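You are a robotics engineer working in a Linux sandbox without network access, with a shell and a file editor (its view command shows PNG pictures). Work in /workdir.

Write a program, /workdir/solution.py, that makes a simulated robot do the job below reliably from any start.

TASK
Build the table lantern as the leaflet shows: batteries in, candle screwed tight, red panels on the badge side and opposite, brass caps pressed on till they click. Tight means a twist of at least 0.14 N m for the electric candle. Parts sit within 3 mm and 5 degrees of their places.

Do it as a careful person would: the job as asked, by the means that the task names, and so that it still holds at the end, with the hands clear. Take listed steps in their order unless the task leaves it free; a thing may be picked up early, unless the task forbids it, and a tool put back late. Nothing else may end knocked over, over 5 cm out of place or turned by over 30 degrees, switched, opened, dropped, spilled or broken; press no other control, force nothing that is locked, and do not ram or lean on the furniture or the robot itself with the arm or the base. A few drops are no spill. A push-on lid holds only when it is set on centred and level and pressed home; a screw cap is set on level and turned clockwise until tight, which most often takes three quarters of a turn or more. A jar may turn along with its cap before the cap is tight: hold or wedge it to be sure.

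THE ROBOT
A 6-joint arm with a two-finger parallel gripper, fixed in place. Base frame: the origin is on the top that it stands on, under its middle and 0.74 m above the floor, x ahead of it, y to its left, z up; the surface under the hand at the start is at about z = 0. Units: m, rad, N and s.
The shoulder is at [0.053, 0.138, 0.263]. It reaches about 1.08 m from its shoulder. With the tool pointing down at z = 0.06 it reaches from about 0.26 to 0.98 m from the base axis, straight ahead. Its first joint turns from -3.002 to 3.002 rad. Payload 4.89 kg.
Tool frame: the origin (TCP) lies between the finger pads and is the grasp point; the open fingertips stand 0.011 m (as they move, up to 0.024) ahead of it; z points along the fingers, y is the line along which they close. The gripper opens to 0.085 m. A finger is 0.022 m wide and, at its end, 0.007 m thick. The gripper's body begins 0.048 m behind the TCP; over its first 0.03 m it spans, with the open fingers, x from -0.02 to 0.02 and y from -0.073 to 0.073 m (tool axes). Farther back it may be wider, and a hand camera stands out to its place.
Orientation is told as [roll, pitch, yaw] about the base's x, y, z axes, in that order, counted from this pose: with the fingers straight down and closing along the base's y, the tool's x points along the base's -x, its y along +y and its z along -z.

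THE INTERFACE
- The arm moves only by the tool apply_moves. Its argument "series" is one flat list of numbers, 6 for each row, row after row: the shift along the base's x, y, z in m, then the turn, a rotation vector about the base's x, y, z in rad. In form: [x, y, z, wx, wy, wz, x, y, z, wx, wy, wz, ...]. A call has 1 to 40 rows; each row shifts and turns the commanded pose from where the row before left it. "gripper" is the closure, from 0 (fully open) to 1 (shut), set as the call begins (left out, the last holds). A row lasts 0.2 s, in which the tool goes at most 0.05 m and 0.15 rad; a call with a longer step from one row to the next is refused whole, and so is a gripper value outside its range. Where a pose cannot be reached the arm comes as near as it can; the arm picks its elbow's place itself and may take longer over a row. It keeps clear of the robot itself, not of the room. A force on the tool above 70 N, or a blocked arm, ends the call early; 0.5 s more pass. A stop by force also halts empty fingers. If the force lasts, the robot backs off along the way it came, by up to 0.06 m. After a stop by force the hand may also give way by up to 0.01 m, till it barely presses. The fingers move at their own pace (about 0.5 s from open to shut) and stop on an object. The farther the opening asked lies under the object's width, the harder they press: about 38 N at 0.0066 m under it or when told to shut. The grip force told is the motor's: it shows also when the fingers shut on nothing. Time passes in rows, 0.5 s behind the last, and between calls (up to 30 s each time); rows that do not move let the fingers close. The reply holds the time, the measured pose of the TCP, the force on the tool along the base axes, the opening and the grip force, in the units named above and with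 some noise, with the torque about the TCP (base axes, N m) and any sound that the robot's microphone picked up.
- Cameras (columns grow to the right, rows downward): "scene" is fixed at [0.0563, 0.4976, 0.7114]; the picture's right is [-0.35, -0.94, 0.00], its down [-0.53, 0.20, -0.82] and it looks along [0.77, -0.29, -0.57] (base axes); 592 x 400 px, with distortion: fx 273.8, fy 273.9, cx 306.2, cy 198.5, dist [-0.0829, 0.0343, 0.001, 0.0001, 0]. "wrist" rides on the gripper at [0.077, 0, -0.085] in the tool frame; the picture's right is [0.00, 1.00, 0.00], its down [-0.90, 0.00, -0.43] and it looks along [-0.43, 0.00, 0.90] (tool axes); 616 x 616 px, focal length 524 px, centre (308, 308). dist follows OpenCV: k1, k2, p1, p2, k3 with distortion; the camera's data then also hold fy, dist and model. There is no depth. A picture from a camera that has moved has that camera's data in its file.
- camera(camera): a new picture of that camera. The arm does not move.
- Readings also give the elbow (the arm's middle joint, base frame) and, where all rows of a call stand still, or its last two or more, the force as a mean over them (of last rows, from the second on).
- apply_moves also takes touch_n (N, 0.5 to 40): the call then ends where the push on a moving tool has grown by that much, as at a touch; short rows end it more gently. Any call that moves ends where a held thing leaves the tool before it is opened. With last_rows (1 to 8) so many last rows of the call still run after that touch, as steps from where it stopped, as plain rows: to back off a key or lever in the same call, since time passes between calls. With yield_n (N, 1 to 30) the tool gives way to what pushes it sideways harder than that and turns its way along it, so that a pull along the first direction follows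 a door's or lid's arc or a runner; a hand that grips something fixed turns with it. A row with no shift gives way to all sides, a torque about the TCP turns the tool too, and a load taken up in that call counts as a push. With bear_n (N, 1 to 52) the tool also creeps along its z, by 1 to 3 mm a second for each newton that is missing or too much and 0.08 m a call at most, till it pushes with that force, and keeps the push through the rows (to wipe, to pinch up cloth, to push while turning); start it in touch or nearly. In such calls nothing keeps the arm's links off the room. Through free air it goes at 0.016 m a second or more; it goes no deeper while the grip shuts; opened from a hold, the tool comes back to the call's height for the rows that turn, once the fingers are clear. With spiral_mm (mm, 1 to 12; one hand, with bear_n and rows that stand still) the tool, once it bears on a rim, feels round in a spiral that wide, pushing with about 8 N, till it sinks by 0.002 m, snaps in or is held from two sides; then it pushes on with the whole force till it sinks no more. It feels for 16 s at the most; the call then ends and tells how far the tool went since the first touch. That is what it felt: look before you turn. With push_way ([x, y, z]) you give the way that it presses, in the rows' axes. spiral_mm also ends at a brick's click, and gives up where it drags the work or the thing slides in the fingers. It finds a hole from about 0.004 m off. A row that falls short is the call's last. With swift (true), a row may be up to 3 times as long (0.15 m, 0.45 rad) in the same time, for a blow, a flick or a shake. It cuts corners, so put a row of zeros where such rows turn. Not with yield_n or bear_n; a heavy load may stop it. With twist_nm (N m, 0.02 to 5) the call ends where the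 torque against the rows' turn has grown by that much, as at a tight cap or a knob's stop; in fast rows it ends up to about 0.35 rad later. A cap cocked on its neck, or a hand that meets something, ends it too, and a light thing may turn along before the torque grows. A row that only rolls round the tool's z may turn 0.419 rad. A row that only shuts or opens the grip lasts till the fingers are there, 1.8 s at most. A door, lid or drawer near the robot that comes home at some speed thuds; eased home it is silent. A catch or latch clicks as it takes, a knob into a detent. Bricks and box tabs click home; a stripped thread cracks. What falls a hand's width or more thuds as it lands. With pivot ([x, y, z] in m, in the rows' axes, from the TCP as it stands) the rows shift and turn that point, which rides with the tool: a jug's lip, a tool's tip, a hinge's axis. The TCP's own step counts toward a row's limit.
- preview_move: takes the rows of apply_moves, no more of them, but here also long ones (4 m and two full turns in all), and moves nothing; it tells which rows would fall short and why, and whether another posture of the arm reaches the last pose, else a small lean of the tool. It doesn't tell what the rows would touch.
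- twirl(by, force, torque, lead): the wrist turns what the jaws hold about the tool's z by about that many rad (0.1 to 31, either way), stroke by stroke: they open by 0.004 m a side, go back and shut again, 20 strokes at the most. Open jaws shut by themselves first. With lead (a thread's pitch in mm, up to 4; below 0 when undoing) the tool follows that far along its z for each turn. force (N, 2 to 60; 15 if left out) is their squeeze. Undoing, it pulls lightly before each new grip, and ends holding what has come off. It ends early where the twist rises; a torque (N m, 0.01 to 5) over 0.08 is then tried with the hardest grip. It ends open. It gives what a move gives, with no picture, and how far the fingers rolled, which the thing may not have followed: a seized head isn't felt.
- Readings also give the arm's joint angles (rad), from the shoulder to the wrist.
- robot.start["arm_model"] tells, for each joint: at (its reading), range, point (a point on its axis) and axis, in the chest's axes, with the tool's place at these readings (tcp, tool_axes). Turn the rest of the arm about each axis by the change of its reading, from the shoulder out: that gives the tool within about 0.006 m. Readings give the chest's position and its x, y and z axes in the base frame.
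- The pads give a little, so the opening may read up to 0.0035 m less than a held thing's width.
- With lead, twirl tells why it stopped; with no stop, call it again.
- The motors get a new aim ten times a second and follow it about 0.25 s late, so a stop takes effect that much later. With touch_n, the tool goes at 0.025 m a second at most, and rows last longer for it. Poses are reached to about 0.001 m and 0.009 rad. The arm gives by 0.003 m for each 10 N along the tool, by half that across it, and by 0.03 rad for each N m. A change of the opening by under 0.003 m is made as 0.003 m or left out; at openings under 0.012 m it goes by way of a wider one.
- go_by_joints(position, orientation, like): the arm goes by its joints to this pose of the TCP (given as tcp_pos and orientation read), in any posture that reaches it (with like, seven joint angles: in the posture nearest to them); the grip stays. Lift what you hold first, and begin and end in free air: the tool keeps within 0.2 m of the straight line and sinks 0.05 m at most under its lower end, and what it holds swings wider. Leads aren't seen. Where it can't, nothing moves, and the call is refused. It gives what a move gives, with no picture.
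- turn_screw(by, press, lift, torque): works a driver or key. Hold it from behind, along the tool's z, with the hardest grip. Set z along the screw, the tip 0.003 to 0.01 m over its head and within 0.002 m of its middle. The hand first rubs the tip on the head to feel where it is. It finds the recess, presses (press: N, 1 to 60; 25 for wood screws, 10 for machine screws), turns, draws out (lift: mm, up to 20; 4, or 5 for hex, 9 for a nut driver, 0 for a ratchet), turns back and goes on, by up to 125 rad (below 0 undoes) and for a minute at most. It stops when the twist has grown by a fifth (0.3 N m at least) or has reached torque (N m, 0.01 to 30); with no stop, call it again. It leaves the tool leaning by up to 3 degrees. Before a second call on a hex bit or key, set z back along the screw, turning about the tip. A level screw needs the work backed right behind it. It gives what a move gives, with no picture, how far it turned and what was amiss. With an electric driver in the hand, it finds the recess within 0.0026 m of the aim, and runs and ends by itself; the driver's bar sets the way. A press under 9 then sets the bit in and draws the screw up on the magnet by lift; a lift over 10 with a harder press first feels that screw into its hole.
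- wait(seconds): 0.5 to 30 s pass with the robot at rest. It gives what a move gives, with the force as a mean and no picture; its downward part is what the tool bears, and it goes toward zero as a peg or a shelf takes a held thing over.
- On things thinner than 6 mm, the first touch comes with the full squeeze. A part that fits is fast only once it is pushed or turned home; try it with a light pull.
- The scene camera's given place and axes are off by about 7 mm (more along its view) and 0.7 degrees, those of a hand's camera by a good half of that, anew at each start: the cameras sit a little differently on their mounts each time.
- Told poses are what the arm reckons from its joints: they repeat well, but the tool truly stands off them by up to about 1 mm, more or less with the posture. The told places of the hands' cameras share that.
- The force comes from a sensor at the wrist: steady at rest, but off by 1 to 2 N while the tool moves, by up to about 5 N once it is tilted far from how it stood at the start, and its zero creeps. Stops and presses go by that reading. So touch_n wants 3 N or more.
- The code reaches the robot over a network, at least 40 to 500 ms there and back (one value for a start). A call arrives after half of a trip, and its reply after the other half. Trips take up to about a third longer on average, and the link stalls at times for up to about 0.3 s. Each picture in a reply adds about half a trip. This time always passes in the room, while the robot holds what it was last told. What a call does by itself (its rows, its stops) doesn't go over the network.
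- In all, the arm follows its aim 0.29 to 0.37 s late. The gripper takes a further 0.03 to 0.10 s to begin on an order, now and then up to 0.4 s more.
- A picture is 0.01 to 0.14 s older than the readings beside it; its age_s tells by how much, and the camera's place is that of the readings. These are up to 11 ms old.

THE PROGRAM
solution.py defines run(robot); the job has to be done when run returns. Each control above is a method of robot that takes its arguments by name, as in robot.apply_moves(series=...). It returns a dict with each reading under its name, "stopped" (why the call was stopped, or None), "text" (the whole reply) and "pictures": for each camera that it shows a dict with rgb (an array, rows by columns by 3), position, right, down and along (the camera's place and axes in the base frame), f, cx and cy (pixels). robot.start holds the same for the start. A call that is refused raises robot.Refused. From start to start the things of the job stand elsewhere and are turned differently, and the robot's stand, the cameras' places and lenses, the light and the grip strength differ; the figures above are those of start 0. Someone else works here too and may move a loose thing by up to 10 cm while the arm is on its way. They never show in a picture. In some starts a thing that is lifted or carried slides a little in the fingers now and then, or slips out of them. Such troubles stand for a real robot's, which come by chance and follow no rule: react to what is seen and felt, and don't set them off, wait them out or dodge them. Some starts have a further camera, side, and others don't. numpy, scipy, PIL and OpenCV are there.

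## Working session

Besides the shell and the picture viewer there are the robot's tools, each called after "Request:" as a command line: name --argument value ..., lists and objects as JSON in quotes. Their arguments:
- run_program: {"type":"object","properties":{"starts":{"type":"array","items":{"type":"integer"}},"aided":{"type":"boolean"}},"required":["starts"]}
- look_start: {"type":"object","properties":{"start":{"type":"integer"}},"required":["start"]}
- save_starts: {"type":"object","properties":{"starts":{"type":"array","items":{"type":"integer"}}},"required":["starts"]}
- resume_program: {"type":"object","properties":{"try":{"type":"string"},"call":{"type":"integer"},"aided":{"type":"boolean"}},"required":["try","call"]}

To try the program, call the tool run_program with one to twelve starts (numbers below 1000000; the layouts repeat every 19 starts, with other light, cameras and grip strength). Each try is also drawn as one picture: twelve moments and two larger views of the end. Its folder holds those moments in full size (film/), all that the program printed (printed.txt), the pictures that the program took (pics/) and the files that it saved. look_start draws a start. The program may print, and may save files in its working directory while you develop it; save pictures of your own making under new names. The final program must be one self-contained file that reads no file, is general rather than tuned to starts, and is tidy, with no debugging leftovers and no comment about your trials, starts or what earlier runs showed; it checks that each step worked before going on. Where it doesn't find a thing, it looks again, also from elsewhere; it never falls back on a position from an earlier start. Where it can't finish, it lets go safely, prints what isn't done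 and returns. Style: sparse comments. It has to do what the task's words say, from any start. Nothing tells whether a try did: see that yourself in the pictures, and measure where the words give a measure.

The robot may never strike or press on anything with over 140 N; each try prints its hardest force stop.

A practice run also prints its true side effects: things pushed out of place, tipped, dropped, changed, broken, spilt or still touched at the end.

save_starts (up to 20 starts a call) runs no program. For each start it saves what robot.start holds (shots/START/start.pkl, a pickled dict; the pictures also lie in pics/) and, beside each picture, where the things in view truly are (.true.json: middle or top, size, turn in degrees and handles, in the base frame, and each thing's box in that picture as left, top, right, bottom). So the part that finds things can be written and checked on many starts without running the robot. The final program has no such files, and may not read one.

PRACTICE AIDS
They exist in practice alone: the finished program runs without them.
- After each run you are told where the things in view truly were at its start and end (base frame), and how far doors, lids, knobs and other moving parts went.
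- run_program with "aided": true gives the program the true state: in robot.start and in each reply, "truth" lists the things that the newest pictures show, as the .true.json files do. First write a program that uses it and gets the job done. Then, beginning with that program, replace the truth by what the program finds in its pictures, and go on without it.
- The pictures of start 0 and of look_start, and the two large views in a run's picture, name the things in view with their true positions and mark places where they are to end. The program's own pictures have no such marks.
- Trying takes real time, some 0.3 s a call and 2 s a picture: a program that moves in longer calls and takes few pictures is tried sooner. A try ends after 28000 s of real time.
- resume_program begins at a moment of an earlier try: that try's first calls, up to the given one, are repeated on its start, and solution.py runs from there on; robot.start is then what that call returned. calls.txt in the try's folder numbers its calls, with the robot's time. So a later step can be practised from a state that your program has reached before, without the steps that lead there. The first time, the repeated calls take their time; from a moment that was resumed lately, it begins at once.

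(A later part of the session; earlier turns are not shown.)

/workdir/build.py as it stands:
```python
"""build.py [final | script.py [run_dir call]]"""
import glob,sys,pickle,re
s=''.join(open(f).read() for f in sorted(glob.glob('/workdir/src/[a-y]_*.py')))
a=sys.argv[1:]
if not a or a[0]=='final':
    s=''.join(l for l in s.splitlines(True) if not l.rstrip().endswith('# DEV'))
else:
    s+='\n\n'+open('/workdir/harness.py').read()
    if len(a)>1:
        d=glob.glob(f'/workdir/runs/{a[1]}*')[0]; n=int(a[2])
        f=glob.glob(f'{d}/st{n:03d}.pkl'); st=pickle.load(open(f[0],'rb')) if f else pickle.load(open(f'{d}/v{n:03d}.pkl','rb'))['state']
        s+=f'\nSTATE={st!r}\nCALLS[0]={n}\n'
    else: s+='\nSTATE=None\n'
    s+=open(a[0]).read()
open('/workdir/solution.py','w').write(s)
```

```bash
cd /workdir && python3 build.py final && cmp solution.py fin_082.py && echo same && wc -l src/*.py && cat src/j_handler.py
```

```text
same
   216 src/a_geom.py
   147 src/b_parts.py
   273 src/c_vision.py
   442 src/d_scene.py
   294 src/e_arm.py
    84 src/f_worker.py
   445 src/g_grips.py
    60 src/h_seats.py
   260 src/i_finder.py
   366 src/j_handler.py
   197 src/k_job.py
  2784 total


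# ---------------------------------------------------------------- handling things

class Handler(Finder):
    def __init__(self, robot):
        super().__init__(robot)
        self.held_width, self.tried = 0.0, []

    def planner(self, part):
        return Planner(part, self.scene.but(part), self.scene.table, self.tried)

    def close_on(self, tool, grip):
        """Goes in from the standoff and shuts the fingers. Backs out again unless they meet the grip's width."""
        arm, opening = self.arm, self.arm.width
        stopped = arm.through((backed(tool, STANDOFF - 0.01), 0.005), (backed(tool, 0.004), 0.005), (tool, 0.002), touch_n=6)
        if not stopped or apart(arm.tool, tool)[0] < 0.003:
            arm.grip(0)
            log('  gripped', arm.width, diff(inverse(tool) @ arm.tool), arm.force, arm.reading['grasp_force'])  # DEV
            if max(grip.least - 0.005, 0.5 * grip.least) < arm.width < min(grip.width + 0.005, 1.5 * grip.width):
                return True
            arm.grip(opening)
        arm.line(backed(tool, STANDOFF), 0.01)
        return False

    def take(self, part, move):
        arm, grip = self.arm, move.grip
        log('TAKE', part.kind, desc(part.pose), move.cost, joints_for(move.start @ grip.tool))  # DEV
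        part.pose = move.start
        self.tried.append(part.pose @ grip.tool)
        self.open_to(move.opening)
        self.go(backed(part.pose @ grip.tool, STANDOFF))
        self.confirm(part, self.snap())
        if self.space(part).gap(part.pose @ grip.tool) < -0.001:
            raise Trouble(f"no room for the fingers at the {part.kind}")
        by_thin_edges = part.kind == "strip" and grip.least > 0.03
        if not self.close_on(shifted(part.pose @ grip.tool, -0.002 * by_thin_edges * EZ), grip):
            self.forget(part)
            raise Trouble(f"the fingers missed the {part.kind}")
        error = inverse(arm.tool) @ part.pose @ grip.tool
        self.held, self.held_width, self.felt_empty = part, min(arm.width, grip.least), []
        self.hold = pose(error[:3, 3] * (1, 0, 1), rot(rotvec(error[:3, :3]) * EY)) @ inverse(grip.settled)
        if part.kind in PLATES and not part.astray and part.pose[2, 2] < np.cos(0.06):
            self.unwedge(part)
        arm.shift(0.03 * part.way_up, 0.005)
        self.check_grip()

    def unwedge(self, plate):
        """Rights a held plate that leans so far in its slot that it would jam."""
        pivot = plate.pose @ pose(0.007 * EZ)
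        righting = level(*pivot[:3, 3], heading(pivot[:3, 0])) @ inverse(pivot)
        self.arm.line(righting @ self.arm.aim, 0.003)
        plate.pose = righting @ plate.pose

    @property
    def grip_lost(self):
        return self.arm.width < 0.5 * self.held_width

    def check_grip(self):
        if self.held and self.grip_lost:
            part, self.held = self.held, None
            part.pose = self.arm.tool @ self.hold
            self.forget(part)
            raise Trouble(f"the {part.kind} slipped out of the fingers")

    def see_hold(self, view):
        """Corrects how the part sits in the fingers, also where a flat-sided one has slid between them."""
        part, tool, others = self.held, view.tool, self.scene.but(self.held)
        pads = backed(tool, 0.01 - fingertip(self.held_width))
        found = fit(part.shape, part.pose, [view], (0.001, 0.0005, 0.0003, 0.004, 0.02, 0.004), others, pads, 0.002)
        log('  hold', diff(inverse(pads) @ found.pose @ inverse(part.pose) @ pads), found.score, found.count)  # DEV
        if part.kind not in ROUND:
            steps = 15 if found.score > 0.15 else 55
            swung = [shifted(pads @ turned(EY, 0.02 * k) @ inverse(pads) @ part.pose, -0.008 * EZ) for k in range(-steps, steps + 1)]
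            slid = max((fit(part.shape, T, [view], (0.001, 0.0005, 0.001, 0.004, 0.02, 0.004), others, pads, 0.002)
                        for T in likeliest(part.shape, swung, [view], others, 0.012, 0.001, [EZ])[:4]),
                       key=lambda f: f.support)
            if slid.support > found.support + 0.75:
                log('  SLID', diff(inverse(pads) @ slid.pose @ inverse(part.pose) @ pads), slid.score, slid.count)  # DEV
                found = slid
        if found.score > 0.4:
            part.pose, self.hold = found.pose, inverse(tool) @ found.pose

    def release(self):
        arm = self.arm
        self.held, self.base_checked = None, False
        arm.grip(self.held_width + 0.008)
        arm.fly(straight(arm.aim, backed(arm.tool, RETREAT), 0.02))

    def over(self, goal, height):
        """The tool's pose with the held part this far over the goal."""
        return shifted(goal, height * EZ) @ inverse(self.hold)

    def height_over(self, goal):
        return (self.arm.tool @ self.hold - goal)[2, 3]

    def lower(self, goal, *stages):
        """Lowers the held part through these heights, each with its stride, until it meets something."""
        gentle = 6 if self.held.kind in PLATES else 10
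        self.arm.through(*[(self.over(goal, height), stride) for height, stride in stages], touch_n=gentle)
        log('  lower', diff(inverse(goal) @ self.arm.tool @ self.hold), self.arm.force)  # DEV

    def enter(self, goal, inside, feel_round):
        """Lowers the held part past the rim of its seat. Returns whether it got below that height."""
        self.lower(goal, (self.height_over(goal) - 0.002, 0.002), (inside - 0.007, 0.002))
        if feel_round and self.height_over(goal) > inside:
            self.check_grip()
            self.arm.follow([self.arm.aim] * 2, bear_n=8, spiral_mm=3, push_way=[0.0, 0.0, -1.0])
            log('  spiral', diff(inverse(goal) @ self.arm.tool @ self.hold), self.arm.force)  # DEV
        return self.height_over(goal) < inside

    def bring_home(self, goal):
        """Takes a part that has entered its seat to the bottom. Returns whether it is deep enough to be let go."""
        kind = self.held.kind
        if kind != "battery" and self.height_over(goal) > 0.003 and not self.grip_lost:
            self.lower(goal, (0.002, 0.005), (-0.008, 0.002))
        if kind in ROUND and self.height_over(goal) > 0.003 and not self.grip_lost:
            self.push(self.over(goal, 0), 30 if kind == "battery" else 12, lambda: self.height_over(goal) < 0.001)
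        return kind in ROUND or self.grip_lost or self.height_over(goal) < (0.02 if kind in PLATES else 0.007)

    def push(self, target, limit, arrived):
        """Bears down by steps, steering against the arm's sideways give, until arrived() or the force limit."""
        arm, idle = self.arm, self.arm.force[2]
        for _ in range(80):
            if arrived() or arm.force[2] - idle > limit:
                break
            if arm.shift(np.r_[0.6 * (target - arm.tool)[:2, 3], -0.0025]):
                break
            log('    push', (arm.tool - target)[:3, 3] * 1e3, arm.force)  # DEV
        done = arrived()
        arm.line(arm.tool, 0.005)
        return done

    def aim_at(self, place, height):
        """Hovers over a place on the lantern until a picture agrees, and returns that place as seen."""
        for _ in range(3):
            self.arm.line(self.over(self.base.pose @ place, height), 0.005, touch_n=6)
            self.check_grip()
            view = self.snap()
            self.see_hold(view.without_load())
            if apart(self.held.pose, self.base.pose @ place)[1] > 0.3:
                raise Trouble(f"the {self.held.kind} has turned in the fingers")
            seen = self.see_lantern(view)
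            self.move_lantern(seen)
            if near(self.held.pose, shifted(seen @ place, height * EZ), 0.004, 0.04):
                break
        return seen @ place

    def insert(self, seats):
        """Puts the held part into one of these seats, or down again if this grip won't do."""
        part = self.held
        entry, clear = ENTRY[part.kind], CLEAR[part.kind]
        _, k, goal = self.planner(part).putting([self.base.pose @ seat.pose for seat in seats], clear + HEADROOM,
                                                inverse(self.hold), self.held_width, 0.002)
        if goal is None or abs(self.hold[1, 2]) > 0.1:
            self.set_down()
            raise Trouble(f"the {part.kind} has to be taken anew")
        place = inverse(self.base.pose) @ goal
        log('PUT', SEATS.index(seats[k]), joints_for(self.over(goal, 0)))  # DEV
        self.tried.append(self.over(goal, 0))
        self.go(self.over(goal, clear + HEADROOM))
        hover = entry if part.kind == "candle" else clear
        for attempt in range(3):
            goal = self.aim_at(place, hover + 0.006)
            self.arm.clicked = False
            if self.enter(goal, INSIDE[part.kind], attempt > 0 or part.kind == "candle") and self.bring_home(goal):
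                part.seat, part.pose = seats[k], self.base.pose @ place
                part.secured = part.kind not in ROUND and not self.grip_lost and abs(self.height_over(goal)) < 0.0015
                return self.release()
            hover = entry if self.height_over(goal) < entry + 0.003 else max(clear, self.height_over(goal))
        self.arm.line(self.over(goal, clear + HEADROOM), 0.005)
        self.set_down()
        raise Trouble(f"the {part.kind} does not go into its seat")

    def set_down(self, place=None):
        """Puts the held part at this place, or else where it can rest."""
        arm, part, planner = self.arm, self.held, self.planner(self.held)
        for places in (planner.resting_places() if place is None else [place], planner.as_it_lies(planner.free_spots())):
            goal = planner.putting(places, 0.03, inverse(self.hold), self.held_width, 0.002)[2]
            if goal is not None:
                break
        else:
            raise Trouble(f"nowhere to put the {part.kind} down")
        log('DOWN', desc(goal))  # DEV
        self.tried += [goal, self.over(goal, 0)]
        self.go(self.over(goal, 0.03))
        foot = np.r_[Thing(part.kind, goal).centre[:2], self.scene.z + 0.005]
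        for rack in self.scene.all("panel rack") + self.scene.all("strip rack"):
            if rack.shape.distance(carry(inverse(rack.pose), [foot]))[0] < 0:
                self.put_in_slot(rack, goal)
                return
        self.check_grip()
        self.see_hold(self.snap().without_load())
        arm.through((self.over(goal, 0.005), 0.005), (self.over(goal, -0.008), 0.001), touch_n=4)
        log('  down', diff(inverse(goal) @ arm.tool @ self.hold), arm.force)  # DEV
        part.pose = goal
        self.release()
        if part.kind not in ROUND:
            self.withdraw()
            self.forget(part)

    def put_in_slot(self, rack, goal):
        """Stands the held plate in a slot of a rack, and sees how it leans there."""
        part, top = self.held, rack.pose @ pose(rack.shape.bounds[1][2] * EZ)
        for attempt in range(3):
            self.arm.line(self.over(goal, 0.022), 0.005, touch_n=6)
            self.check_grip()
            view = self.snap()
            self.see_hold(view.without_load())
            seen = fit(RACK_TOP, top, [view], (0.002, 0.002, 0.0002, 0, 0, 0.01), self.scene.but(rack), reach=0.003)
            log('  rack', diff(inverse(top) @ seen.pose), seen.score, seen.count)  # DEV
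            aim = seen.pose @ inverse(top) @ goal if seen.support > 1.5 else goal
            if self.enter(aim, 0.006, attempt > 0):
                break
        part.pose = goal
        self.release()
        views = [self.snap()]
        with contextlib.suppress(Blocked):
            views.append(self.look(carry(goal, part.shape.cloud), 0.25, views, [part]))
        found = fit_racked(part, views, self.scene.but(part))
        log('  racked', diff(inverse(goal) @ found.pose), found.score, found.count)  # DEV
        if found.score > least_score(part.kind):
            part.pose = found.pose
        else:
            self.forget(part)

    def shove(self, part, stroke):
        """Moves a fallen part with the fingertips."""
        arm, dragging = self.arm, len(stroke.poses) == 2
        log('SHOVE', part.kind, dragging, desc(part.pose), desc(stroke.poses[0]), desc(stroke.poses[-1]))  # DEV
        self.tried.append(stroke.tool)
        self.open_to(stroke.opening)
        self.go(stroke.approach[0])
        if not arm.line(stroke.approach[1], 0.005, touch_n=4) or dragging:
            touched = arm.line(shifted(stroke.tool, 0.008 * stroke.direction), 0.002, touch_n=4)
            log('  touched', bool(touched), (arm.tool - stroke.tool)[:3, 3] * 1e3, arm.force)  # DEV
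            if touched and dragging:
                arm.shift(-0.0025 * EZ)
                log('  bearing', arm.force)  # DEV
                arm.line(shifted(stroke.poses[1], (arm.aim - stroke.tool)[:3, 3]), 0.005, touch_n=15)
            elif touched and apart(arm.tool, stroke.tool)[0] < 0.007:
                arm.follow(stroke.poses)
        log('  shoved', (arm.tool - stroke.poses[-1])[:3, 3] * 1e3, arm.force)  # DEV
        arm.through((shifted(arm.aim, 0.008 * EZ), 0.002), (shifted(arm.aim, 0.04 * EZ), 0.01))
        self.forget(part)
        self.withdraw()

    def press(self, part):
        """Pushes a seated part home with the shut fingers."""
        arm = self.arm
        self.open_to(0)
        ridge = np.linspace(-0.015, 0.015, 31) if part.kind in ("panel", "strip", "frame") else np.zeros(1)
        top = carry(part.seat.pose, ridge[:, None] * EX + part.shape.bounds[1][2] * EZ)
        spot, space = carry(self.base.pose, top.mean(0)), self.space(part)
        rise = max(INSIDE[part.kind] + 0.008, HEADROOM) * EZ
        for lean in (0, 0.12, 0.24, 0.36):
            axes = rot(EZ * bearing(spot)) @ rot(-EY * lean)
            poses = [backed(pose(spot - 0.009 * EZ, axes @ rot(EZ * yaw) @ DOWN), fingertip(0) + 0.009)
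                     for yaw in np.arange(12) * PI / 6]
            costs = [awkwardness(space, T, shifted(T, rise)) + 0.05 * apart(T, arm.aim)[1] for T in poses]
            if min(costs) < np.inf:
                break
        else:
            raise Trouble(f"no way to press on the {part.kind}")
        touching = inverse(self.base.pose) @ poses[np.argmin(costs)]
        self.go(shifted(self.base.pose @ touching, rise))
        self.move_lantern(self.see_lantern(self.snap()))
        touching = self.base.pose @ touching

        def proud():
            ahead = carry(inverse(arm.tool) @ self.base.pose, top)
            return ahead[np.all(np.abs(ahead[:, :2]) < (0.011, 0.007), axis=1), 2].min(initial=1) - fingertip(0)

        def home():
            if part.kind == "cap":
                return arm.clicked and proud() < 0.0016
            return proud() < (0.0003 if part.kind == "battery" else 0.001)

        arm.through((shifted(touching, 0.015 * EZ), 0.004), (shifted(touching, -0.008 * EZ), 0.0015), touch_n=4)
        log('PRESS', part.kind, lean, proud() * 1e3)  # DEV
        present = proud() > -0.004
        done = present and (home() or self.push(touching, 50 if part.kind in ROUND else 20, home) or proud() < 0.0012)
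        log('  pressed', done, proud() * 1e3)  # DEV
        arm.fly(straight(arm.aim, shifted(touching, rise), 0.01))
        if not present:
            self.felt_empty.append(part.seat)
            self.forget(part)
        if not done:
            raise Trouble(f"the {part.kind} is not home")

    def screw(self, candle):
        """Turns the candle clockwise, stroke by stroke, until it holds the twist."""
        arm, grip, opening = self.arm, grips(candle)[0], 0.064
        self.open_to(opening)

        def stroke():
            space, spot = self.space(candle), carry(candle.pose, grip.tool[:3, 3])
            poses = [pose(spot, rot(-EZ * a) @ DOWN) for a in np.arange(52) * PI / 13]
            runs = [list(run) for free, run in itertools.groupby(poses, lambda T: space.gap(T) > 0.004) if free]
            if not runs or max(map(len, runs)) < 3:
                raise Trouble("no room to turn the candle")
            return max(runs, key=len)

        self.go(backed(stroke()[0], STANDOFF))
        self.move_lantern(self.see_lantern(self.snap()))
        way, total, twist = stroke(), 0.0, 0.0
        idle = arm.twist
        if not self.close_on(way[0], grip):
            self.forget(candle)
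            raise Trouble("the candle is not on its socket")
        while True:
            start = arm.reading["joint angles"][-1]
            sinking = [shifted(T, -THREAD_PITCH * k / 26 * EZ) for k, T in enumerate(way)]
            if arm.follow(sinking[1:], twist_nm=0.1):
                while twist < TIGHT and joints_for(way[-1])[5] - arm.reading["joint angles"][-1] > 0.07:
                    arm.follow([arm.aim @ turned(EZ, 0.06)])
                    twist = arm.twist - idle
                    log('  twist', total + arm.reading["joint angles"][-1] - start, twist)  # DEV
            total += arm.reading["joint angles"][-1] - start
            log('SCREW', total, arm.twist - idle, arm.force)  # DEV
            arm.grip(opening)
            if twist >= TIGHT or total > 8 * PI:
                break
            way = [shifted(T, (sinking[-1] - way[-1])[:3, 3]) for T in way]
            arm.fly(way[::-1])
            idle = arm.twist
            arm.grip(0)
        arm.fly(straight(arm.aim, backed(arm.aim, STANDOFF), 0.02))
        candle.pose = self.base.pose @ pose(0.0355 * EZ)
        if twist < TIGHT:
            raise Trouble("the candle does not tighten")

    def slide(self, thing, T):
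        """Draws the base or the leaflet over the table to this pose."""
        T = level(*T[:2, 3], thing.pose[2, 3], heading(T[:3, 0]))
        arm, move = self.arm, self.planner(thing).slide(T) or self.planner(thing).slide(T, margin=-0.003)
        if move is None:
            raise Trouble(f"no way to move the {thing.kind}")
        log('SLIDE', thing.kind, desc(thing.pose), desc(T))  # DEV
        self.tried.append(thing.pose @ move.grip.tool)
        self.open_to(move.opening)
        self.go(backed(thing.pose @ move.grip.tool, STANDOFF))
        if thing is self.base:
            self.move_lantern(self.see_lantern(self.snap()))
        if not self.close_on(thing.pose @ move.grip.tool, move.grip):
            if thing is not self.base:
                self.forget(thing)
            raise Trouble(f"the fingers missed the {thing.kind}")
        hold = inverse(arm.tool) @ thing.pose
        stopped = arm.line(T @ inverse(thing.pose) @ arm.aim, 0.004, touch_n=25 if thing is self.base else 8)
        reached = arm.tool @ hold
        thing.pose = level(*reached[:2, 3], self.scene.z, heading(reached[:3, 0]))
        log('  slid', desc(thing.pose), arm.force)  # DEV
        arm.grip(move.opening)
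        arm.fly(straight(arm.aim, backed(arm.tool, RETREAT), 0.02))
        if thing is not self.base:
            self.see_leaflet(thing)
        if stopped:
            raise Trouble(f"the {thing.kind} met something")

    def get_clear(self):
        """Backs the hand out of a tight spot after a step has failed."""
        arm, space = self.arm, self.space()
        if space.gap(arm.tool) < 0.003 or np.linalg.norm(arm.force) > 10:
            ways = [shifted(arm.tool, 0.04 * EZ)] + ([] if self.held else [backed(arm.tool, 0.04)])
            arm.line(max(ways, key=space.gap), 0.005, touch_n=20)
```

```bash
cd /workdir && cat src/k_job.py
```

```text
# ---------------------------------------------------------------- the job

class Builder(Handler):
    def __init__(self, robot):
        super().__init__(robot)
        self.making_room = [self.place_base, self.place_base, self.clear_caps]
        self.chores = [self.take_stock, *self.making_room]
        self.leaflet_due, self.unsettled = {}, False

    def seats_for(self, part):
        """The empty seats that suit a part, the farthest first."""
        return sorted((seat for seat in self.free_seats(part.kind) if seat.red == part.red),
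                      key=lambda seat: -np.hypot(*(self.base.pose @ seat.pose)[:2, 3]))

    def goals(self, part):
        return [self.base.pose @ seat.pose for seat in self.seats_for(part)], CLEAR[part.kind] + HEADROOM

    def take_stock(self):
        views = self.look_round()
        for leaflet in self.scene.all("leaflet"):
            if shoulder_gap(leaflet) < 0.011:
                self.nudge(leaflet)
                views = self.look_round()
        self.find_parts(views)

    def nudge(self, leaflet):
        """Draws the leaflet just out of the circle that the arm's shoulder sweeps."""
        steps = itertools.product(np.arange(-10, 11) * 0.01, np.arange(-3, 4) * 0.006, np.arange(-3, 4) * 0.04)
        planner = self.planner(leaflet)
        for T in planner.slides(steps, lambda P: shoulder_gap(Thing("leaflet", P)) > 0.02):
            if planner.slide(T):
                if not near(T, leaflet.pose, 0.015, 0.1):
                    self.leaflet_due.setdefault(None, leaflet.pose)
                return self.slide(leaflet, T)

    def place_base(self):
        """Slides the base to where it has room. It may not follow fully, so this chore comes twice."""
        T = roomy_place(self.base, self.scene.but(self.base), self.scene.table)
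        if max(apart(T, self.base.pose)) > 0.005:
            self.slide(self.base, T)
            self.base_moved = True

    def follow_lantern(self):
        """Finds the lantern again. If the bare base has gone elsewhere, room has to be made anew."""
        before = self.base.pose
        self.find_lantern()
        if not self.seated and not near(before, self.base.pose, 0.015, 0.15):
            self.chores = list(self.making_room)

    def clear_caps(self):
        """Moves away caps that the finished lantern would shut in."""
        walls = lantern(self.base.pose, "post", "panel", "strip", "frame")
        staying = [t for t in self.scene.things if t.kind not in NEEDED] + walls
        for cap in self.scene.all("cap"):
            if not Planner(cap, staying, self.scene.table).can_take():
                move = self.planner(cap).detour(*self.goals(cap), walls)
                if move:
                    self.take(cap, move)
                    self.set_down(move.end)

    def pick(self, parts):
        """Takes one of these parts for its seat, or else puts one in a handier place. Returns whether it did."""
        for part in parts:
            move = self.planner(part).move(part.pose, *self.goals(part))
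            if move:
                self.take(part, move)
                return True
        for part in parts:
            move = self.planner(part).handier(*self.goals(part))
            if move:
                self.take(part, move)
                self.set_down(move.end)
                return True
        return False

    def fetch(self, kind):
        """Takes a part of this kind, or else brings one nearer to being taken. Fallen parts come first."""
        parts = sorted((t for t in self.scene.all(kind) if not t.seat), key=lambda t: -np.hypot(*t.pose[:2, 3]))
        fallen = [part for part in parts if part.astray]
        if self.pick(fallen) or self.pick([part for part in parts if not part.astray]):
            return
        if self.make_way(parts, lambda planner: planner.first_move(*self.goals(planner.part))):
            return
        for part in fallen:
            stroke = self.planner(part).stroke()
            if stroke:
                self.shove(part, stroke)
                return
        if not self.make_way(fallen, Planner.stroke):
            for part in parts:
                part.astray = kind not in ROUND
            raise Trouble(f"no {kind} can be reached")

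    def make_way(self, parts, solve):
        """Draws the leaflet aside if that opens a way to one of the parts. Returns whether it did."""
        for part, leaflet in itertools.product(parts, self.scene.all("leaflet")):
            T = self.planner(part).leaflet_aside(leaflet, solve)
            if T is not None:
                self.leaflet_due.setdefault(None if part.kind in ("frame", "cap") else "frame", leaflet.pose)
                self.slide(leaflet, T)
                return True
        return False

    def return_leaflet(self, stage):
        """Puts the leaflet where it is due once this kind of part is next, or at the end for None."""
        self.slide(self.scene.all("leaflet")[0], self.leaflet_due[stage])
        del self.leaflet_due[stage]

    def secure(self, part):
        """Screws or presses a seated part home."""
        if part.kind == "candle":
            self.screw(part)
        else:
            self.press(part)
        part.secured = True

    def short_of(self, kind):
        """Whether a missing part has to be sought now. Small ones can wait until their fellows are seated."""
        known = self.scene.all(kind)
        return len(known) < NEEDED[kind] and (kind not in ROUND or all(t.seat for t in known))

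    def step(self):
        """Does the next thing that the job needs. Returns False once nothing is left."""
        loose = [t for t in self.seated if not t.secured]
        kind = next((seat.kind for seat in self.free_seats()), None)
        if self.base_moved and self.take_stock not in self.chores:
            self.follow_lantern()
        elif self.held and self.held.kind == kind and not self.chores:
            self.insert(self.seats_for(self.held))
        elif self.held:
            self.set_down()
        elif self.last_seen:
            self.restock(next(iter(self.last_seen)))
        elif self.chores:
            self.chores[0]()
            self.chores.pop(0)
        elif loose:
            self.secure(loose[0])
        elif kind in self.leaflet_due:
            self.return_leaflet(kind)
        elif kind is None:
            return False
        elif self.short_of(kind):
            self.restock(kind)
        else:
            self.fetch(kind)
        return True

    def attempt(self, action, *arguments):
        """The action's result, or True after printing why it failed."""
        try:
            return action(*arguments)
        except (Trouble, self.arm.robot.Refused) as trouble:
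            print("setback:", trouble)
            log('SETBACK', trouble)  # DEV
            self.unsettled = True
            return True

    def recover(self):
        """Takes stock after a setback. Where the arm has touched something, the leaflet's place is in doubt."""
        self.attempt(self.check_grip)
        self.attempt(self.get_clear)
        if self.arm.leant:
            self.attempt(self.withdraw)
            self.last_seen["leaflet"] = None
        self.unsettled = self.arm.leant = False

    def build(self):
        done = fruitless = 0
        while fruitless < PATIENCE and self.attempt(self.step):
            fruitless += 3 if self.unsettled else 1
            if self.unsettled or self.arm.leant:
                self.recover()
            if sum(t.secured for t in self.seated) > done:
                done, fruitless, self.tried = done + 1, 0, []
            save(self)  # DEV

    def finish(self):
        if self.held:
            self.attempt(self.set_down)
        for stage in ("frame", None):
            if stage in self.leaflet_due and not self.held:
                self.attempt(self.return_leaflet, stage)
        self.attempt(self.withdraw)
        home = [t.seat for t in self.seated if t.secured]
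        missing = collections.Counter(seat.kind for seat in SEATS if seat not in home)
        undone = [f"{count} x {kind} not fitted" for kind, count in missing.items()]
        undone += ["leaflet not put back"] * bool(self.leaflet_due)
        print("not done: " + ", ".join(undone) if undone else "the lantern is built")


def run(robot):
    builder = Builder(robot)
    builder.build()
    builder.finish()
```

```bash
cd /workdir && cat src/i_finder.py src/h_seats.py src/f_worker.py
```

```text
# ---------------------------------------------------------------- keeping track of things

class Finder(Worker):
    def __init__(self, robot):
        super().__init__(robot)
        self.base, self.base_moved, self.base_checked = None, False, False
        self.last_seen, self.felt_empty, self.surveys = {}, [], 0

    @property
    def seated(self):
        return [t for t in self.scene.things if t.seat]

    def free_seats(self, kind=None):
        taken = [t.seat for t in self.seated]
        return [seat for seat in SEATS if seat not in taken and kind in (None, seat.kind)]

    def fresh_survey(self):
        """Views of the whole table. A swing to the right brings the shoulder forward, so the leaflet is sought first."""
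        offset, views, unsure = (0.0, 0.15, -0.15)[self.surveys % 3], [], not self.scene.all("leaflet")
        self.surveys += 1
        self.withdraw()
        self.open_to(OPEN)
        for arcs in SURVEY:
            if views and not self.lens.cast.any():
                self.lens.cast = table_colour(views)
            if views and unsure:
                self.scene.find_leaflet(Plan(views, *WORK_AREA))
            views += self.survey(arcs, offset)
        if not views:
            raise Blocked("no place to look from")
        return views

    def look_round(self):
        self.lens.error = np.eye(4)
        views = self.fresh_survey()
        self.base = self.scene.find_base(Plan(views, *WORK_AREA), self.lens)
        if self.base is None:
            raise Trouble("the lantern's base is not to be seen")
        self.find_large_things(Plan(views, *WORK_AREA))
        if not self.scene.all("leaflet") and self.surveys < 3:
            raise Trouble("the leaflet is not to be seen")
        return views

    def find_parts(self, views):
        views += self.calibrate(views)
        plan = Plan(views, *WORK_AREA)
        self.find_large_things(plan)
        for kind in ("frame", "holder"):
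            self.scene.add_found(kind, self.scene.find_flat(kind, plan), 1)
        for kind in ("candle", "battery", "cap"):
            self.follow_hints(kind, views)
        log('\n' + '\n'.join('  ' + t.kind + ' ' + desc(t.pose) for t in self.scene.things))  # DEV
        turned_right = facing_badge(self.base.pose, views, self.scene.but(self.base))
        unseen = ["badge"] * (turned_right is None) + [kind for kind in RACKS if not self.scene.all(kind)]
        if unseen:
            raise Trouble(f"the {unseen[0]} is not to be seen")
        self.base.pose, self.base_moved = turned_right, False
        for part in self.scene.all("post") + self.scene.all("panel"):
            views += self.read_marks(part, views)

    def find_large_things(self, plan):
        scene = self.scene
        scene.things, scene.table.z = [self.base] + scene.all("leaflet"), self.base.pose[2, 3]
        scene.find_leaflet(plan)
        for kind in RACKS:
            scene.find_rack(kind, plan)
        scene.table.find_outline(plan.views, scene.things)

    def calibrate(self, views):
        """Learns the table's height and colour and the camera's mounting from views round the base."""
        base, others, close = self.base, self.scene.but(self.base), []
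        top = carry(base.pose, base.shape.edges[::8, 0])
        for _ in range(4):
            close.append(self.look(top, 0.27, close, [base]))
        for reach in (0.012, 0.003):
            base.pose = fit(base.shape, base.pose, views + close, (0.01, 0.01, 0.01, 0, 0, 0.1), others,
                            reach=reach, lens=self.lens).pose
        for view in close:
            self.see_lantern(view)
        base.pose[2, 3] = self.scene.table.z = self.feel_height() - 0.035
        for reach in (0.005, 0.002):
            base.pose = fit(base.shape, base.pose, views + close, (0.01, 0.01, 0, 0.002, 0.002, 0.1), others,
                            reach=reach, lens=self.lens).pose
        log('felt base', desc(base.pose), self.lens.error[:3, 3] * 1e3, rotvec(self.lens.error[:3, :3]) * 1e3)  # DEV
        base.pose = level(*base.pose[:3, 3], heading(base.pose[:3, 0]))
        turn = np.linspace(0, 4 * PI, 120)
        ring = carry(base.pose, np.c_[np.cos(turn), np.sin(turn), 0 * turn] * np.linspace(0.12, 0.14, 120)[:, None])
        tints = tint_at(ring, views + close, self.scene.things)
        warmth = tints[:, 0] - tints[:, 2]
        self.lens.cast = self.lens.cast + np.median(tints[warmth < np.percentile(warmth, 60)], axis=0)
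        return close

    def feel_height(self):
        """Touches the base's top with the shut fingers and returns its height."""
        self.open_to(0)
        spots = [carry(self.base.pose, (0.033 * a, 0.033 * b, 0.035)) for a, b in CORNERS]
        poses = [pose(spot + (fingertip(0) + 0.012) * EZ, rot(EZ * yaw) @ DOWN)
                 for spot in spots for yaw in np.arange(8) * PI / 4]
        above = max(poses, key=self.space(self.base).gap)
        self.go(shifted(above, 0.04 * EZ))
        self.see_lantern(self.snap())
        touched = self.arm.through((above, 0.005), (shifted(above, -0.025 * EZ), 0.001), touch_n=4)
        height = self.arm.tool[2, 3] - fingertip(0)
        self.arm.fly(straight(self.arm.aim, shifted(above, 0.05 * EZ)))
        if not touched or abs(height - spots[0][2]) > 0.008:
            raise Trouble("the base is not where it was seen")
        self.see_lantern(self.snap())
        return height

    def follow_hints(self, kind, views):
        """Adds the round things that these views hint at and that close looks from two sides bear out."""
        scene, visited, added = self.scene, [], []
        for hint in scene.find_round(kind, views):
            guess, close = Thing(kind, hint.pose), []
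            if len(scene.all(kind)) == NEEDED[kind] or hint.score < CHANCE or len(visited) > 7:
                break
            if scene.room_for(guess) and all(np.linalg.norm(guess.centre - spot) > 0.04 for spot in visited):
                visited.append(guess.centre)
                with contextlib.suppress(Blocked):
                    for _ in range(2):
                        close.append(self.look(carry(guess.pose, guess.shape.cloud), 0.25, close))
                fits = [f for f in scene.find_round(kind, close) if near(f.pose, hint.pose, 0.1, 4)] + [hint]
                added += scene.add_found(kind, fits, NEEDED[kind])
                log('  hint', kind, desc(hint.pose), hint.score, '->', fits[0].score, [desc(t.pose) for t in added[-1:]])  # DEV
        return added

    def read_marks(self, part, views):
        """Reads a panel's colour or where a post's grooves lie. Returns the closer views that this took."""
        closer = []
        while len(closer) < 6:
            if part.kind == "panel":
                reading = part.red = is_red(part.pose, views + closer, self.scene.things)
            else:
                reading = facing_grooves(part.pose, views + closer, self.scene.but(part), both=len(closer) < 3)
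                part.pose = part.pose if reading is None else reading
            if reading is not None:
                log('  marks', part.kind, len(closer))  # DEV
                return closer
            closer.append(self.look(part.centre[None] + 0.03 * EZ, 0.3, closer, [part]))
        self.forget(part)
        raise Trouble(f"the sides of a {part.kind} are not to be seen")

    def lantern_shape(self):
        back = inverse(self.base.pose)
        return Assembly([(t.shape, back @ t.pose) for t in [self.base] + self.seated])

    def move_lantern(self, T):
        change = level(*T[:2, 3], self.scene.z, heading(T[:3, 0])) @ inverse(self.base.pose)
        for thing in [self.base] + self.seated:
            thing.pose = change @ thing.pose

    def see_lantern(self, view):
        """The base's pose as this view shows it. A poor view will do only after a check from elsewhere."""
        found = fit(self.lantern_shape(), self.base.pose, [view], (0.002, 0.002, 0.0002, 0, 0, 0.01),
                    self.scene.but(self.base, *self.seated), reach=0.003)
        log('  lantern', diff(inverse(self.base.pose) @ found.pose), found.score, found.count)  # DEV
        if found.support > 1.5:
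            return found.pose
        if self.base_checked:
            return self.base.pose
        self.base_moved = True
        raise Trouble("the lantern does not show where it was")

    def find_lantern(self):
        base, views = self.base, []
        shape, others = self.lantern_shape(), self.scene.but(base, self.held, *self.seated)
        for _ in range(4):
            views.append(self.look(base.pose[None, :3, 3] + 0.1 * EZ, 0.38, views, [base] + self.seated))
            plan, fits = Plan(views, base.pose[:2, 3] - 0.3, base.pose[:2, 3] + 0.3), []
            for T in plan.matches(shape, level(0, 0, self.scene.z), PI / 2, 4) + [base.pose]:
                nearest = min((T @ turned(EZ, k * PI / 2) for k in range(4)), key=lambda P: apart(P, base.pose)[1])
                badged = facing_badge(nearest, views, others)
                fits.append(fit(shape, nearest if badged is None else badged, views, ON_TABLE, others, reach=0.006))
            best = max(fits, key=lambda f: f.score * (f.count > 100))
            log('find lantern', desc(best.pose), best.score, best.count)  # DEV
            if best.score > 0.42 and len(views) > 1:
                self.move_lantern(best.pose)
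                self.base_moved, self.base_checked = False, True
                return
        raise Trouble("the lantern is not to be seen")

    def forget(self, thing):
        self.last_seen[thing.kind] = np.r_[thing.centre[:2], self.scene.z]
        self.scene.things.remove(thing)

    def see_leaflet(self, leaflet):
        """Corrects the leaflet's pose after it has been moved."""
        views = []
        with contextlib.suppress(Blocked):
            for end in (-0.12, 0.12):
                views.append(self.look(carry(leaflet.pose, [(end, 0.12, 0.21)]), 0.3, (), [leaflet]))
        found = fit(leaflet.shape, leaflet.pose, views, ON_TABLE, self.scene.but(leaflet), reach=0.012)
        log('  seen', diff(inverse(leaflet.pose) @ found.pose), found.score, found.count)  # DEV
        if found.support > 1:
            leaflet.pose = found.pose

    def restock(self, kind):
        """Looks for a missing thing: round the spot where it was last, then all over the table."""
        spot, views = self.last_seen.pop(kind, None), []
        if kind == "leaflet":
            return self.scene.find_leaflet(Plan(self.fresh_survey(), *WORK_AREA))
        self.open_to(OPEN)
        if spot is not None:
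            around = spot + 0.06 * np.array([(a, b, 0.2) for a, b in CORNERS + ((0, 0),)])
            for _ in range(4):
                views.append(self.look(around, 0.3 + 1.2 * SHAPES[kind].radius, views))
                if len(views) > 1 and self.search(kind, views):
                    return
        if not self.search(kind, views + self.fresh_survey()):
            raise Trouble(f"a {kind} is not to be found")

    def search(self, kind, views):
        """Adds missing things of this kind that show in their rack, in a seat or on the table."""
        scene, wanted, added = self.scene, NEEDED[kind], []
        fits = [(fit_racked(part, views, scene.things), None) for part in scene.empty_slots(kind)]
        for seat in self.free_seats(kind):
            fits.append((fit(SHAPES[kind], self.base.pose @ seat.pose, views, (0.0005, 0.0005, 0.002, 0, 0, 0),
                             scene.things, reach=0.003), seat))
        log('  slots', [(round(f.score, 2), f.count) for f, _ in fits])  # DEV
        for found, seat in sorted(fits, key=lambda pair: -pair[0].score):
            if found.score > 0.55 and found.count > 40 and seat not in self.felt_empty and len(scene.all(kind)) < wanted:
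                added.append(Thing(kind, self.base.pose @ seat.pose if seat else found.pose))
                added[-1].seat = seat
                scene.things.append(added[-1])
        if kind in ROUND:
            added += self.follow_hints(kind, views)
        elif len(scene.all(kind)) < wanted:
            added += scene.add_found(kind, scene.find_astray(kind, views), wanted, astray=True)
        log('search', kind, [desc(t.pose) for t in added])  # DEV
        for part in added:
            if not part.seat and (kind == "panel" or (kind == "post" and part.upright)):
                self.read_marks(part, views)
        return added

    def confirm(self, part, view):
        """Corrects the pose of a part that is about to be taken."""
        before, rest = part.pose, Scene(self.scene.but(part), self.scene.table)
        if part.astray:
            found = fit(part.shape, before, [view], (0.002, 0.002, 0.0007, 0.02, 0.02, 0.04), rest.things)
        elif f"{part.kind} rack" in RACKS:
            found = fit(part.shape, before, [view], (0.001, 0.001, 0.0003, 0.01, 0.003, 0.01), rest.things, before, 0.002)
        else:
            turn = 0 if part.kind in ROUND and part.upright else 0.1
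            found = fit(part.shape, before, [view], (0.004, 0.004, 0, 0, 0, turn), rest.things)
        log('  confirm', diff(inverse(before) @ found.pose), found.score, found.count)  # DEV
        for rival in rest.find_round(part.kind, [view]) if part.kind in ROUND else ():
            other = Thing(part.kind, rival.pose)
            if rival.score > found.score + 0.1 and np.linalg.norm(other.centre - part.centre) < 0.04 and rest.room_for(other):
                log('  rival', desc(rival.pose), rival.score)  # DEV
                found = rival
        if part.kind == "cap":
            found = right_way_round(found, view, rest.things)
        if found.score < least_score(part.kind) - 0.02:
            self.forget(part)
            raise Trouble(f"the {part.kind} is not where it was")
        part.pose = found.pose
        if not near(before, part.pose, 0.007, 0.3):
            raise Trouble(f"the {part.kind} has shifted")


# ---------------------------------------------------------------- the lantern

class Seat:
    """A part's place in the base's frame."""

    def __init__(self, kind, place, red=False):
        self.kind, self.pose, self.red = kind, place, red


def side(k, z):
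    """The middle of a side of the lantern; side 0 has the badge."""
    return turned(EZ, k * PI / 2) @ pose((0, -0.058, z))


# in the leaflet's order
SEATS = ([Seat("battery", pose((0.00835 * a, 0, 0.035))) for a in (-1, 1)]
         + [Seat("candle", pose(0.042 * EZ))]
         + [Seat("post", level(0.058 * a, 0.058 * b, 0.014, k * PI / 2)) for k, (a, b) in enumerate(CORNERS)]
         + [Seat("panel", side(k, 0.035), red=k % 2 == 0) for k in range(4)]
         + [Seat("strip", side(k, 0.147)) for k in range(4)]
         + [Seat("frame", pose(0.185 * EZ))]
         + [Seat("cap", pose((0.058 * a, 0.058 * b, 0.1975))) for a, b in CORNERS])
NEEDED = collections.Counter(seat.kind for seat in SEATS)
# how far over its seat a part meets the rim, is surely past the rim, and is clear of the lantern
ENTRY = {"battery": 0.020, "candle": 0.013, "post": 0.021, "panel": 0.150, "strip": 0.038, "frame": 0.023, "cap": 0.0105}
INSIDE = {"battery": 0.0175, "candle": 0.009, "post": 0.013, "panel": 0.142, "strip": 0.030, "frame": 0.015, "cap": 0.0065}
CLEAR = {**ENTRY, "candle": 0.044, "panel": 0.173, "strip": 0.061}
HEADROOM = 0.025
THREAD_PITCH, TIGHT = 0.0032, 0.2
PATIENCE = 50


def lantern(T, *kinds):
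    return [Thing(seat.kind, T @ seat.pose) for seat in SEATS if seat.kind in kinds]


def roomy_place(base, others, table):
    """The nearest pose of the base at which the arm reaches all round the lantern and no part is shut in."""
    def suits(T, spare=0.012):
        for part in others:
            if part.kind in ("battery", "candle", "panel", "strip") and np.linalg.norm(part.centre - T[:3, 3]) < 0.25:
                nearer = shifted(T, spare * unit((part.centre - T[:3, 3]) * (1, 1, 0)))
                walls = [Thing("base", nearer)] if part.kind in ROUND else lantern(nearer, "post", "panel", part.kind)
                taker = Planner(part, walls, table)
                if not any(taker.taking_here(grip) for grip in taker.grips if part.kind in ROUND or grip.cost < 0.7):
                    return False
        for panel in lantern(T, "panel"):
            planner = Planner(panel, [], table)
            easy = [grip for grip in planner.grips if grip.cost < 0.42]
            if all(planner.putting([panel.pose], 0.2, grip.tool, grip.width)[0] == np.inf for grip in easy):
                return False
        return True

    if suits(base.pose, 0.005):
        return base.pose
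    mover, marks = Planner(base, others, table), np.arange(-5, 6) * 0.015
    places = (T for turns in ([0], both_ways(0.2, 0.4)) for T in mover.slides(itertools.product(marks, marks, turns), suits))
    return next(places, base.pose)


# ---------------------------------------------------------------- moving and looking

CAMERA, GAZE = np.array([0.077, 0.0, -0.085]), unit(np.array([-0.43, 0.0, 0.9]))
# stages of survey poses: distance from the arm's axis, pitch of the tool, bearings in degrees
SURVEY = (((0.40, 0.44, (17, 50)), (0.60, 0.12, (45, 27, 9))),
          ((0.60, 0.12, (-9, -27)),),
          ((0.60, 0.12, (-45,)), (0.40, 0.44, (-50, -17))))


def bearing(point):
    return heading(point - SHOULDER)


class Worker:
    """The arm with its camera and what is known of the things around it."""

    def __init__(self, robot):
        self.arm, self.lens, self.scene = Arm(robot), Lens(), Scene((), Table())
        self.held, self.hold = None, None

    def space(self, *ignored):
        load = carry(self.hold, self.held.shape.cloud) if self.held else NO_LOAD
        return Space(self.scene.but(self.held, *ignored), self.scene.z, self.arm.width, load)

    def go(self, T):
        space = self.space()
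        route = space.route(self.arm.aim, T) or space.winding_route(self.arm.aim, T)
        if route is None:
            raise Blocked("no free way for the arm")
        legs = [joint_line(a, b) for a, b in zip(route, route[1:])]
        self.arm.fly([P for leg in legs for P in leg + leg[-1:]][:-1])

    def withdraw(self):
        spot = self.arm.aim[:3, 3]
        for T in (self.arm.aim, pose(spot, rot(EZ * bearing(spot)) @ DOWN)):
            if raised(T, 0.42, True) is not None:
                return self.go(tool_at(raised(T, 0.42, True)))
        raise Blocked("no free way up")

    def open_to(self, width):
        """Sets the opening of the empty fingers, first rising clear of anything that they would meet."""
        if Space(self.scene.things, self.scene.z, width).gap(self.arm.aim) < 0.004:
            self.withdraw()
        self.arm.grip(width)

    def snap(self):
        picture = self.arm.robot.camera(camera="wrist")["pictures"]["wrist"]
        if self.held:
            self.held.pose = self.arm.tool @ self.hold
        return View(picture, self.lens, self.arm.tool, self.arm.width, [copy.copy(self.held)] if self.held else [])

    def look(self, points, distance, earlier=(), ignored=(), slant=0.0):
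        """A view of the points from a free place, and from another side than the earlier views."""
        target, space, here = points.mean(0), self.space(), joints_for(self.arm.aim)
        others, options = self.scene.but(self.held, *ignored), []
        for far, lean, yaw in itertools.product((1, 1.3, 1.7), (0, 0.3, 0.6), np.arange(12) * PI / 6):
            axes = rot(EZ * bearing(target)) @ rot(-EY * lean) @ rot(EZ * yaw) @ rot(-EY * slant) @ DOWN
            eye = target - far * distance * axes @ GAZE
            T = pose(eye - axes @ CAMERA, axes)
            q = joints_for(T)
            if q is not None:
                alike = max((unit(target - v.pose[:3, 3]) @ axes @ GAZE for v in earlier), default=0)
                travel = 0 if here is None else np.abs(q - here).max()
                hidden = covered(eye, points, others).mean()
                options.append((far + lean + 0.1 * travel + 4 * hidden + 8 * max(alike - 0.8, 0), T))
        for _, T in sorted(options, key=lambda o: o[0]):
            if space.gap(T) > 0.015 and space.route(self.arm.aim, T):
                self.go(T)
                return self.snap()
        raise Blocked("no place to look from")

    def survey(self, arcs, offset):
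        """Views of the work area from above, from those poses that are free."""
        views = []
        for radius, pitch, bearings in arcs:
            for angle in np.radians(bearings) + offset:
                spot = SHOULDER[:2] + radius * np.array([np.cos(angle), np.sin(angle)])
                T = pose((*spot, 0.42), rot(EZ * angle) @ rot(EY * pitch) @ DOWN)
                if self.space().gap(T) > 0.005 and self.space().route(self.arm.aim, T):
                    self.go(T)
                    views.append(self.snap())
        return views
```

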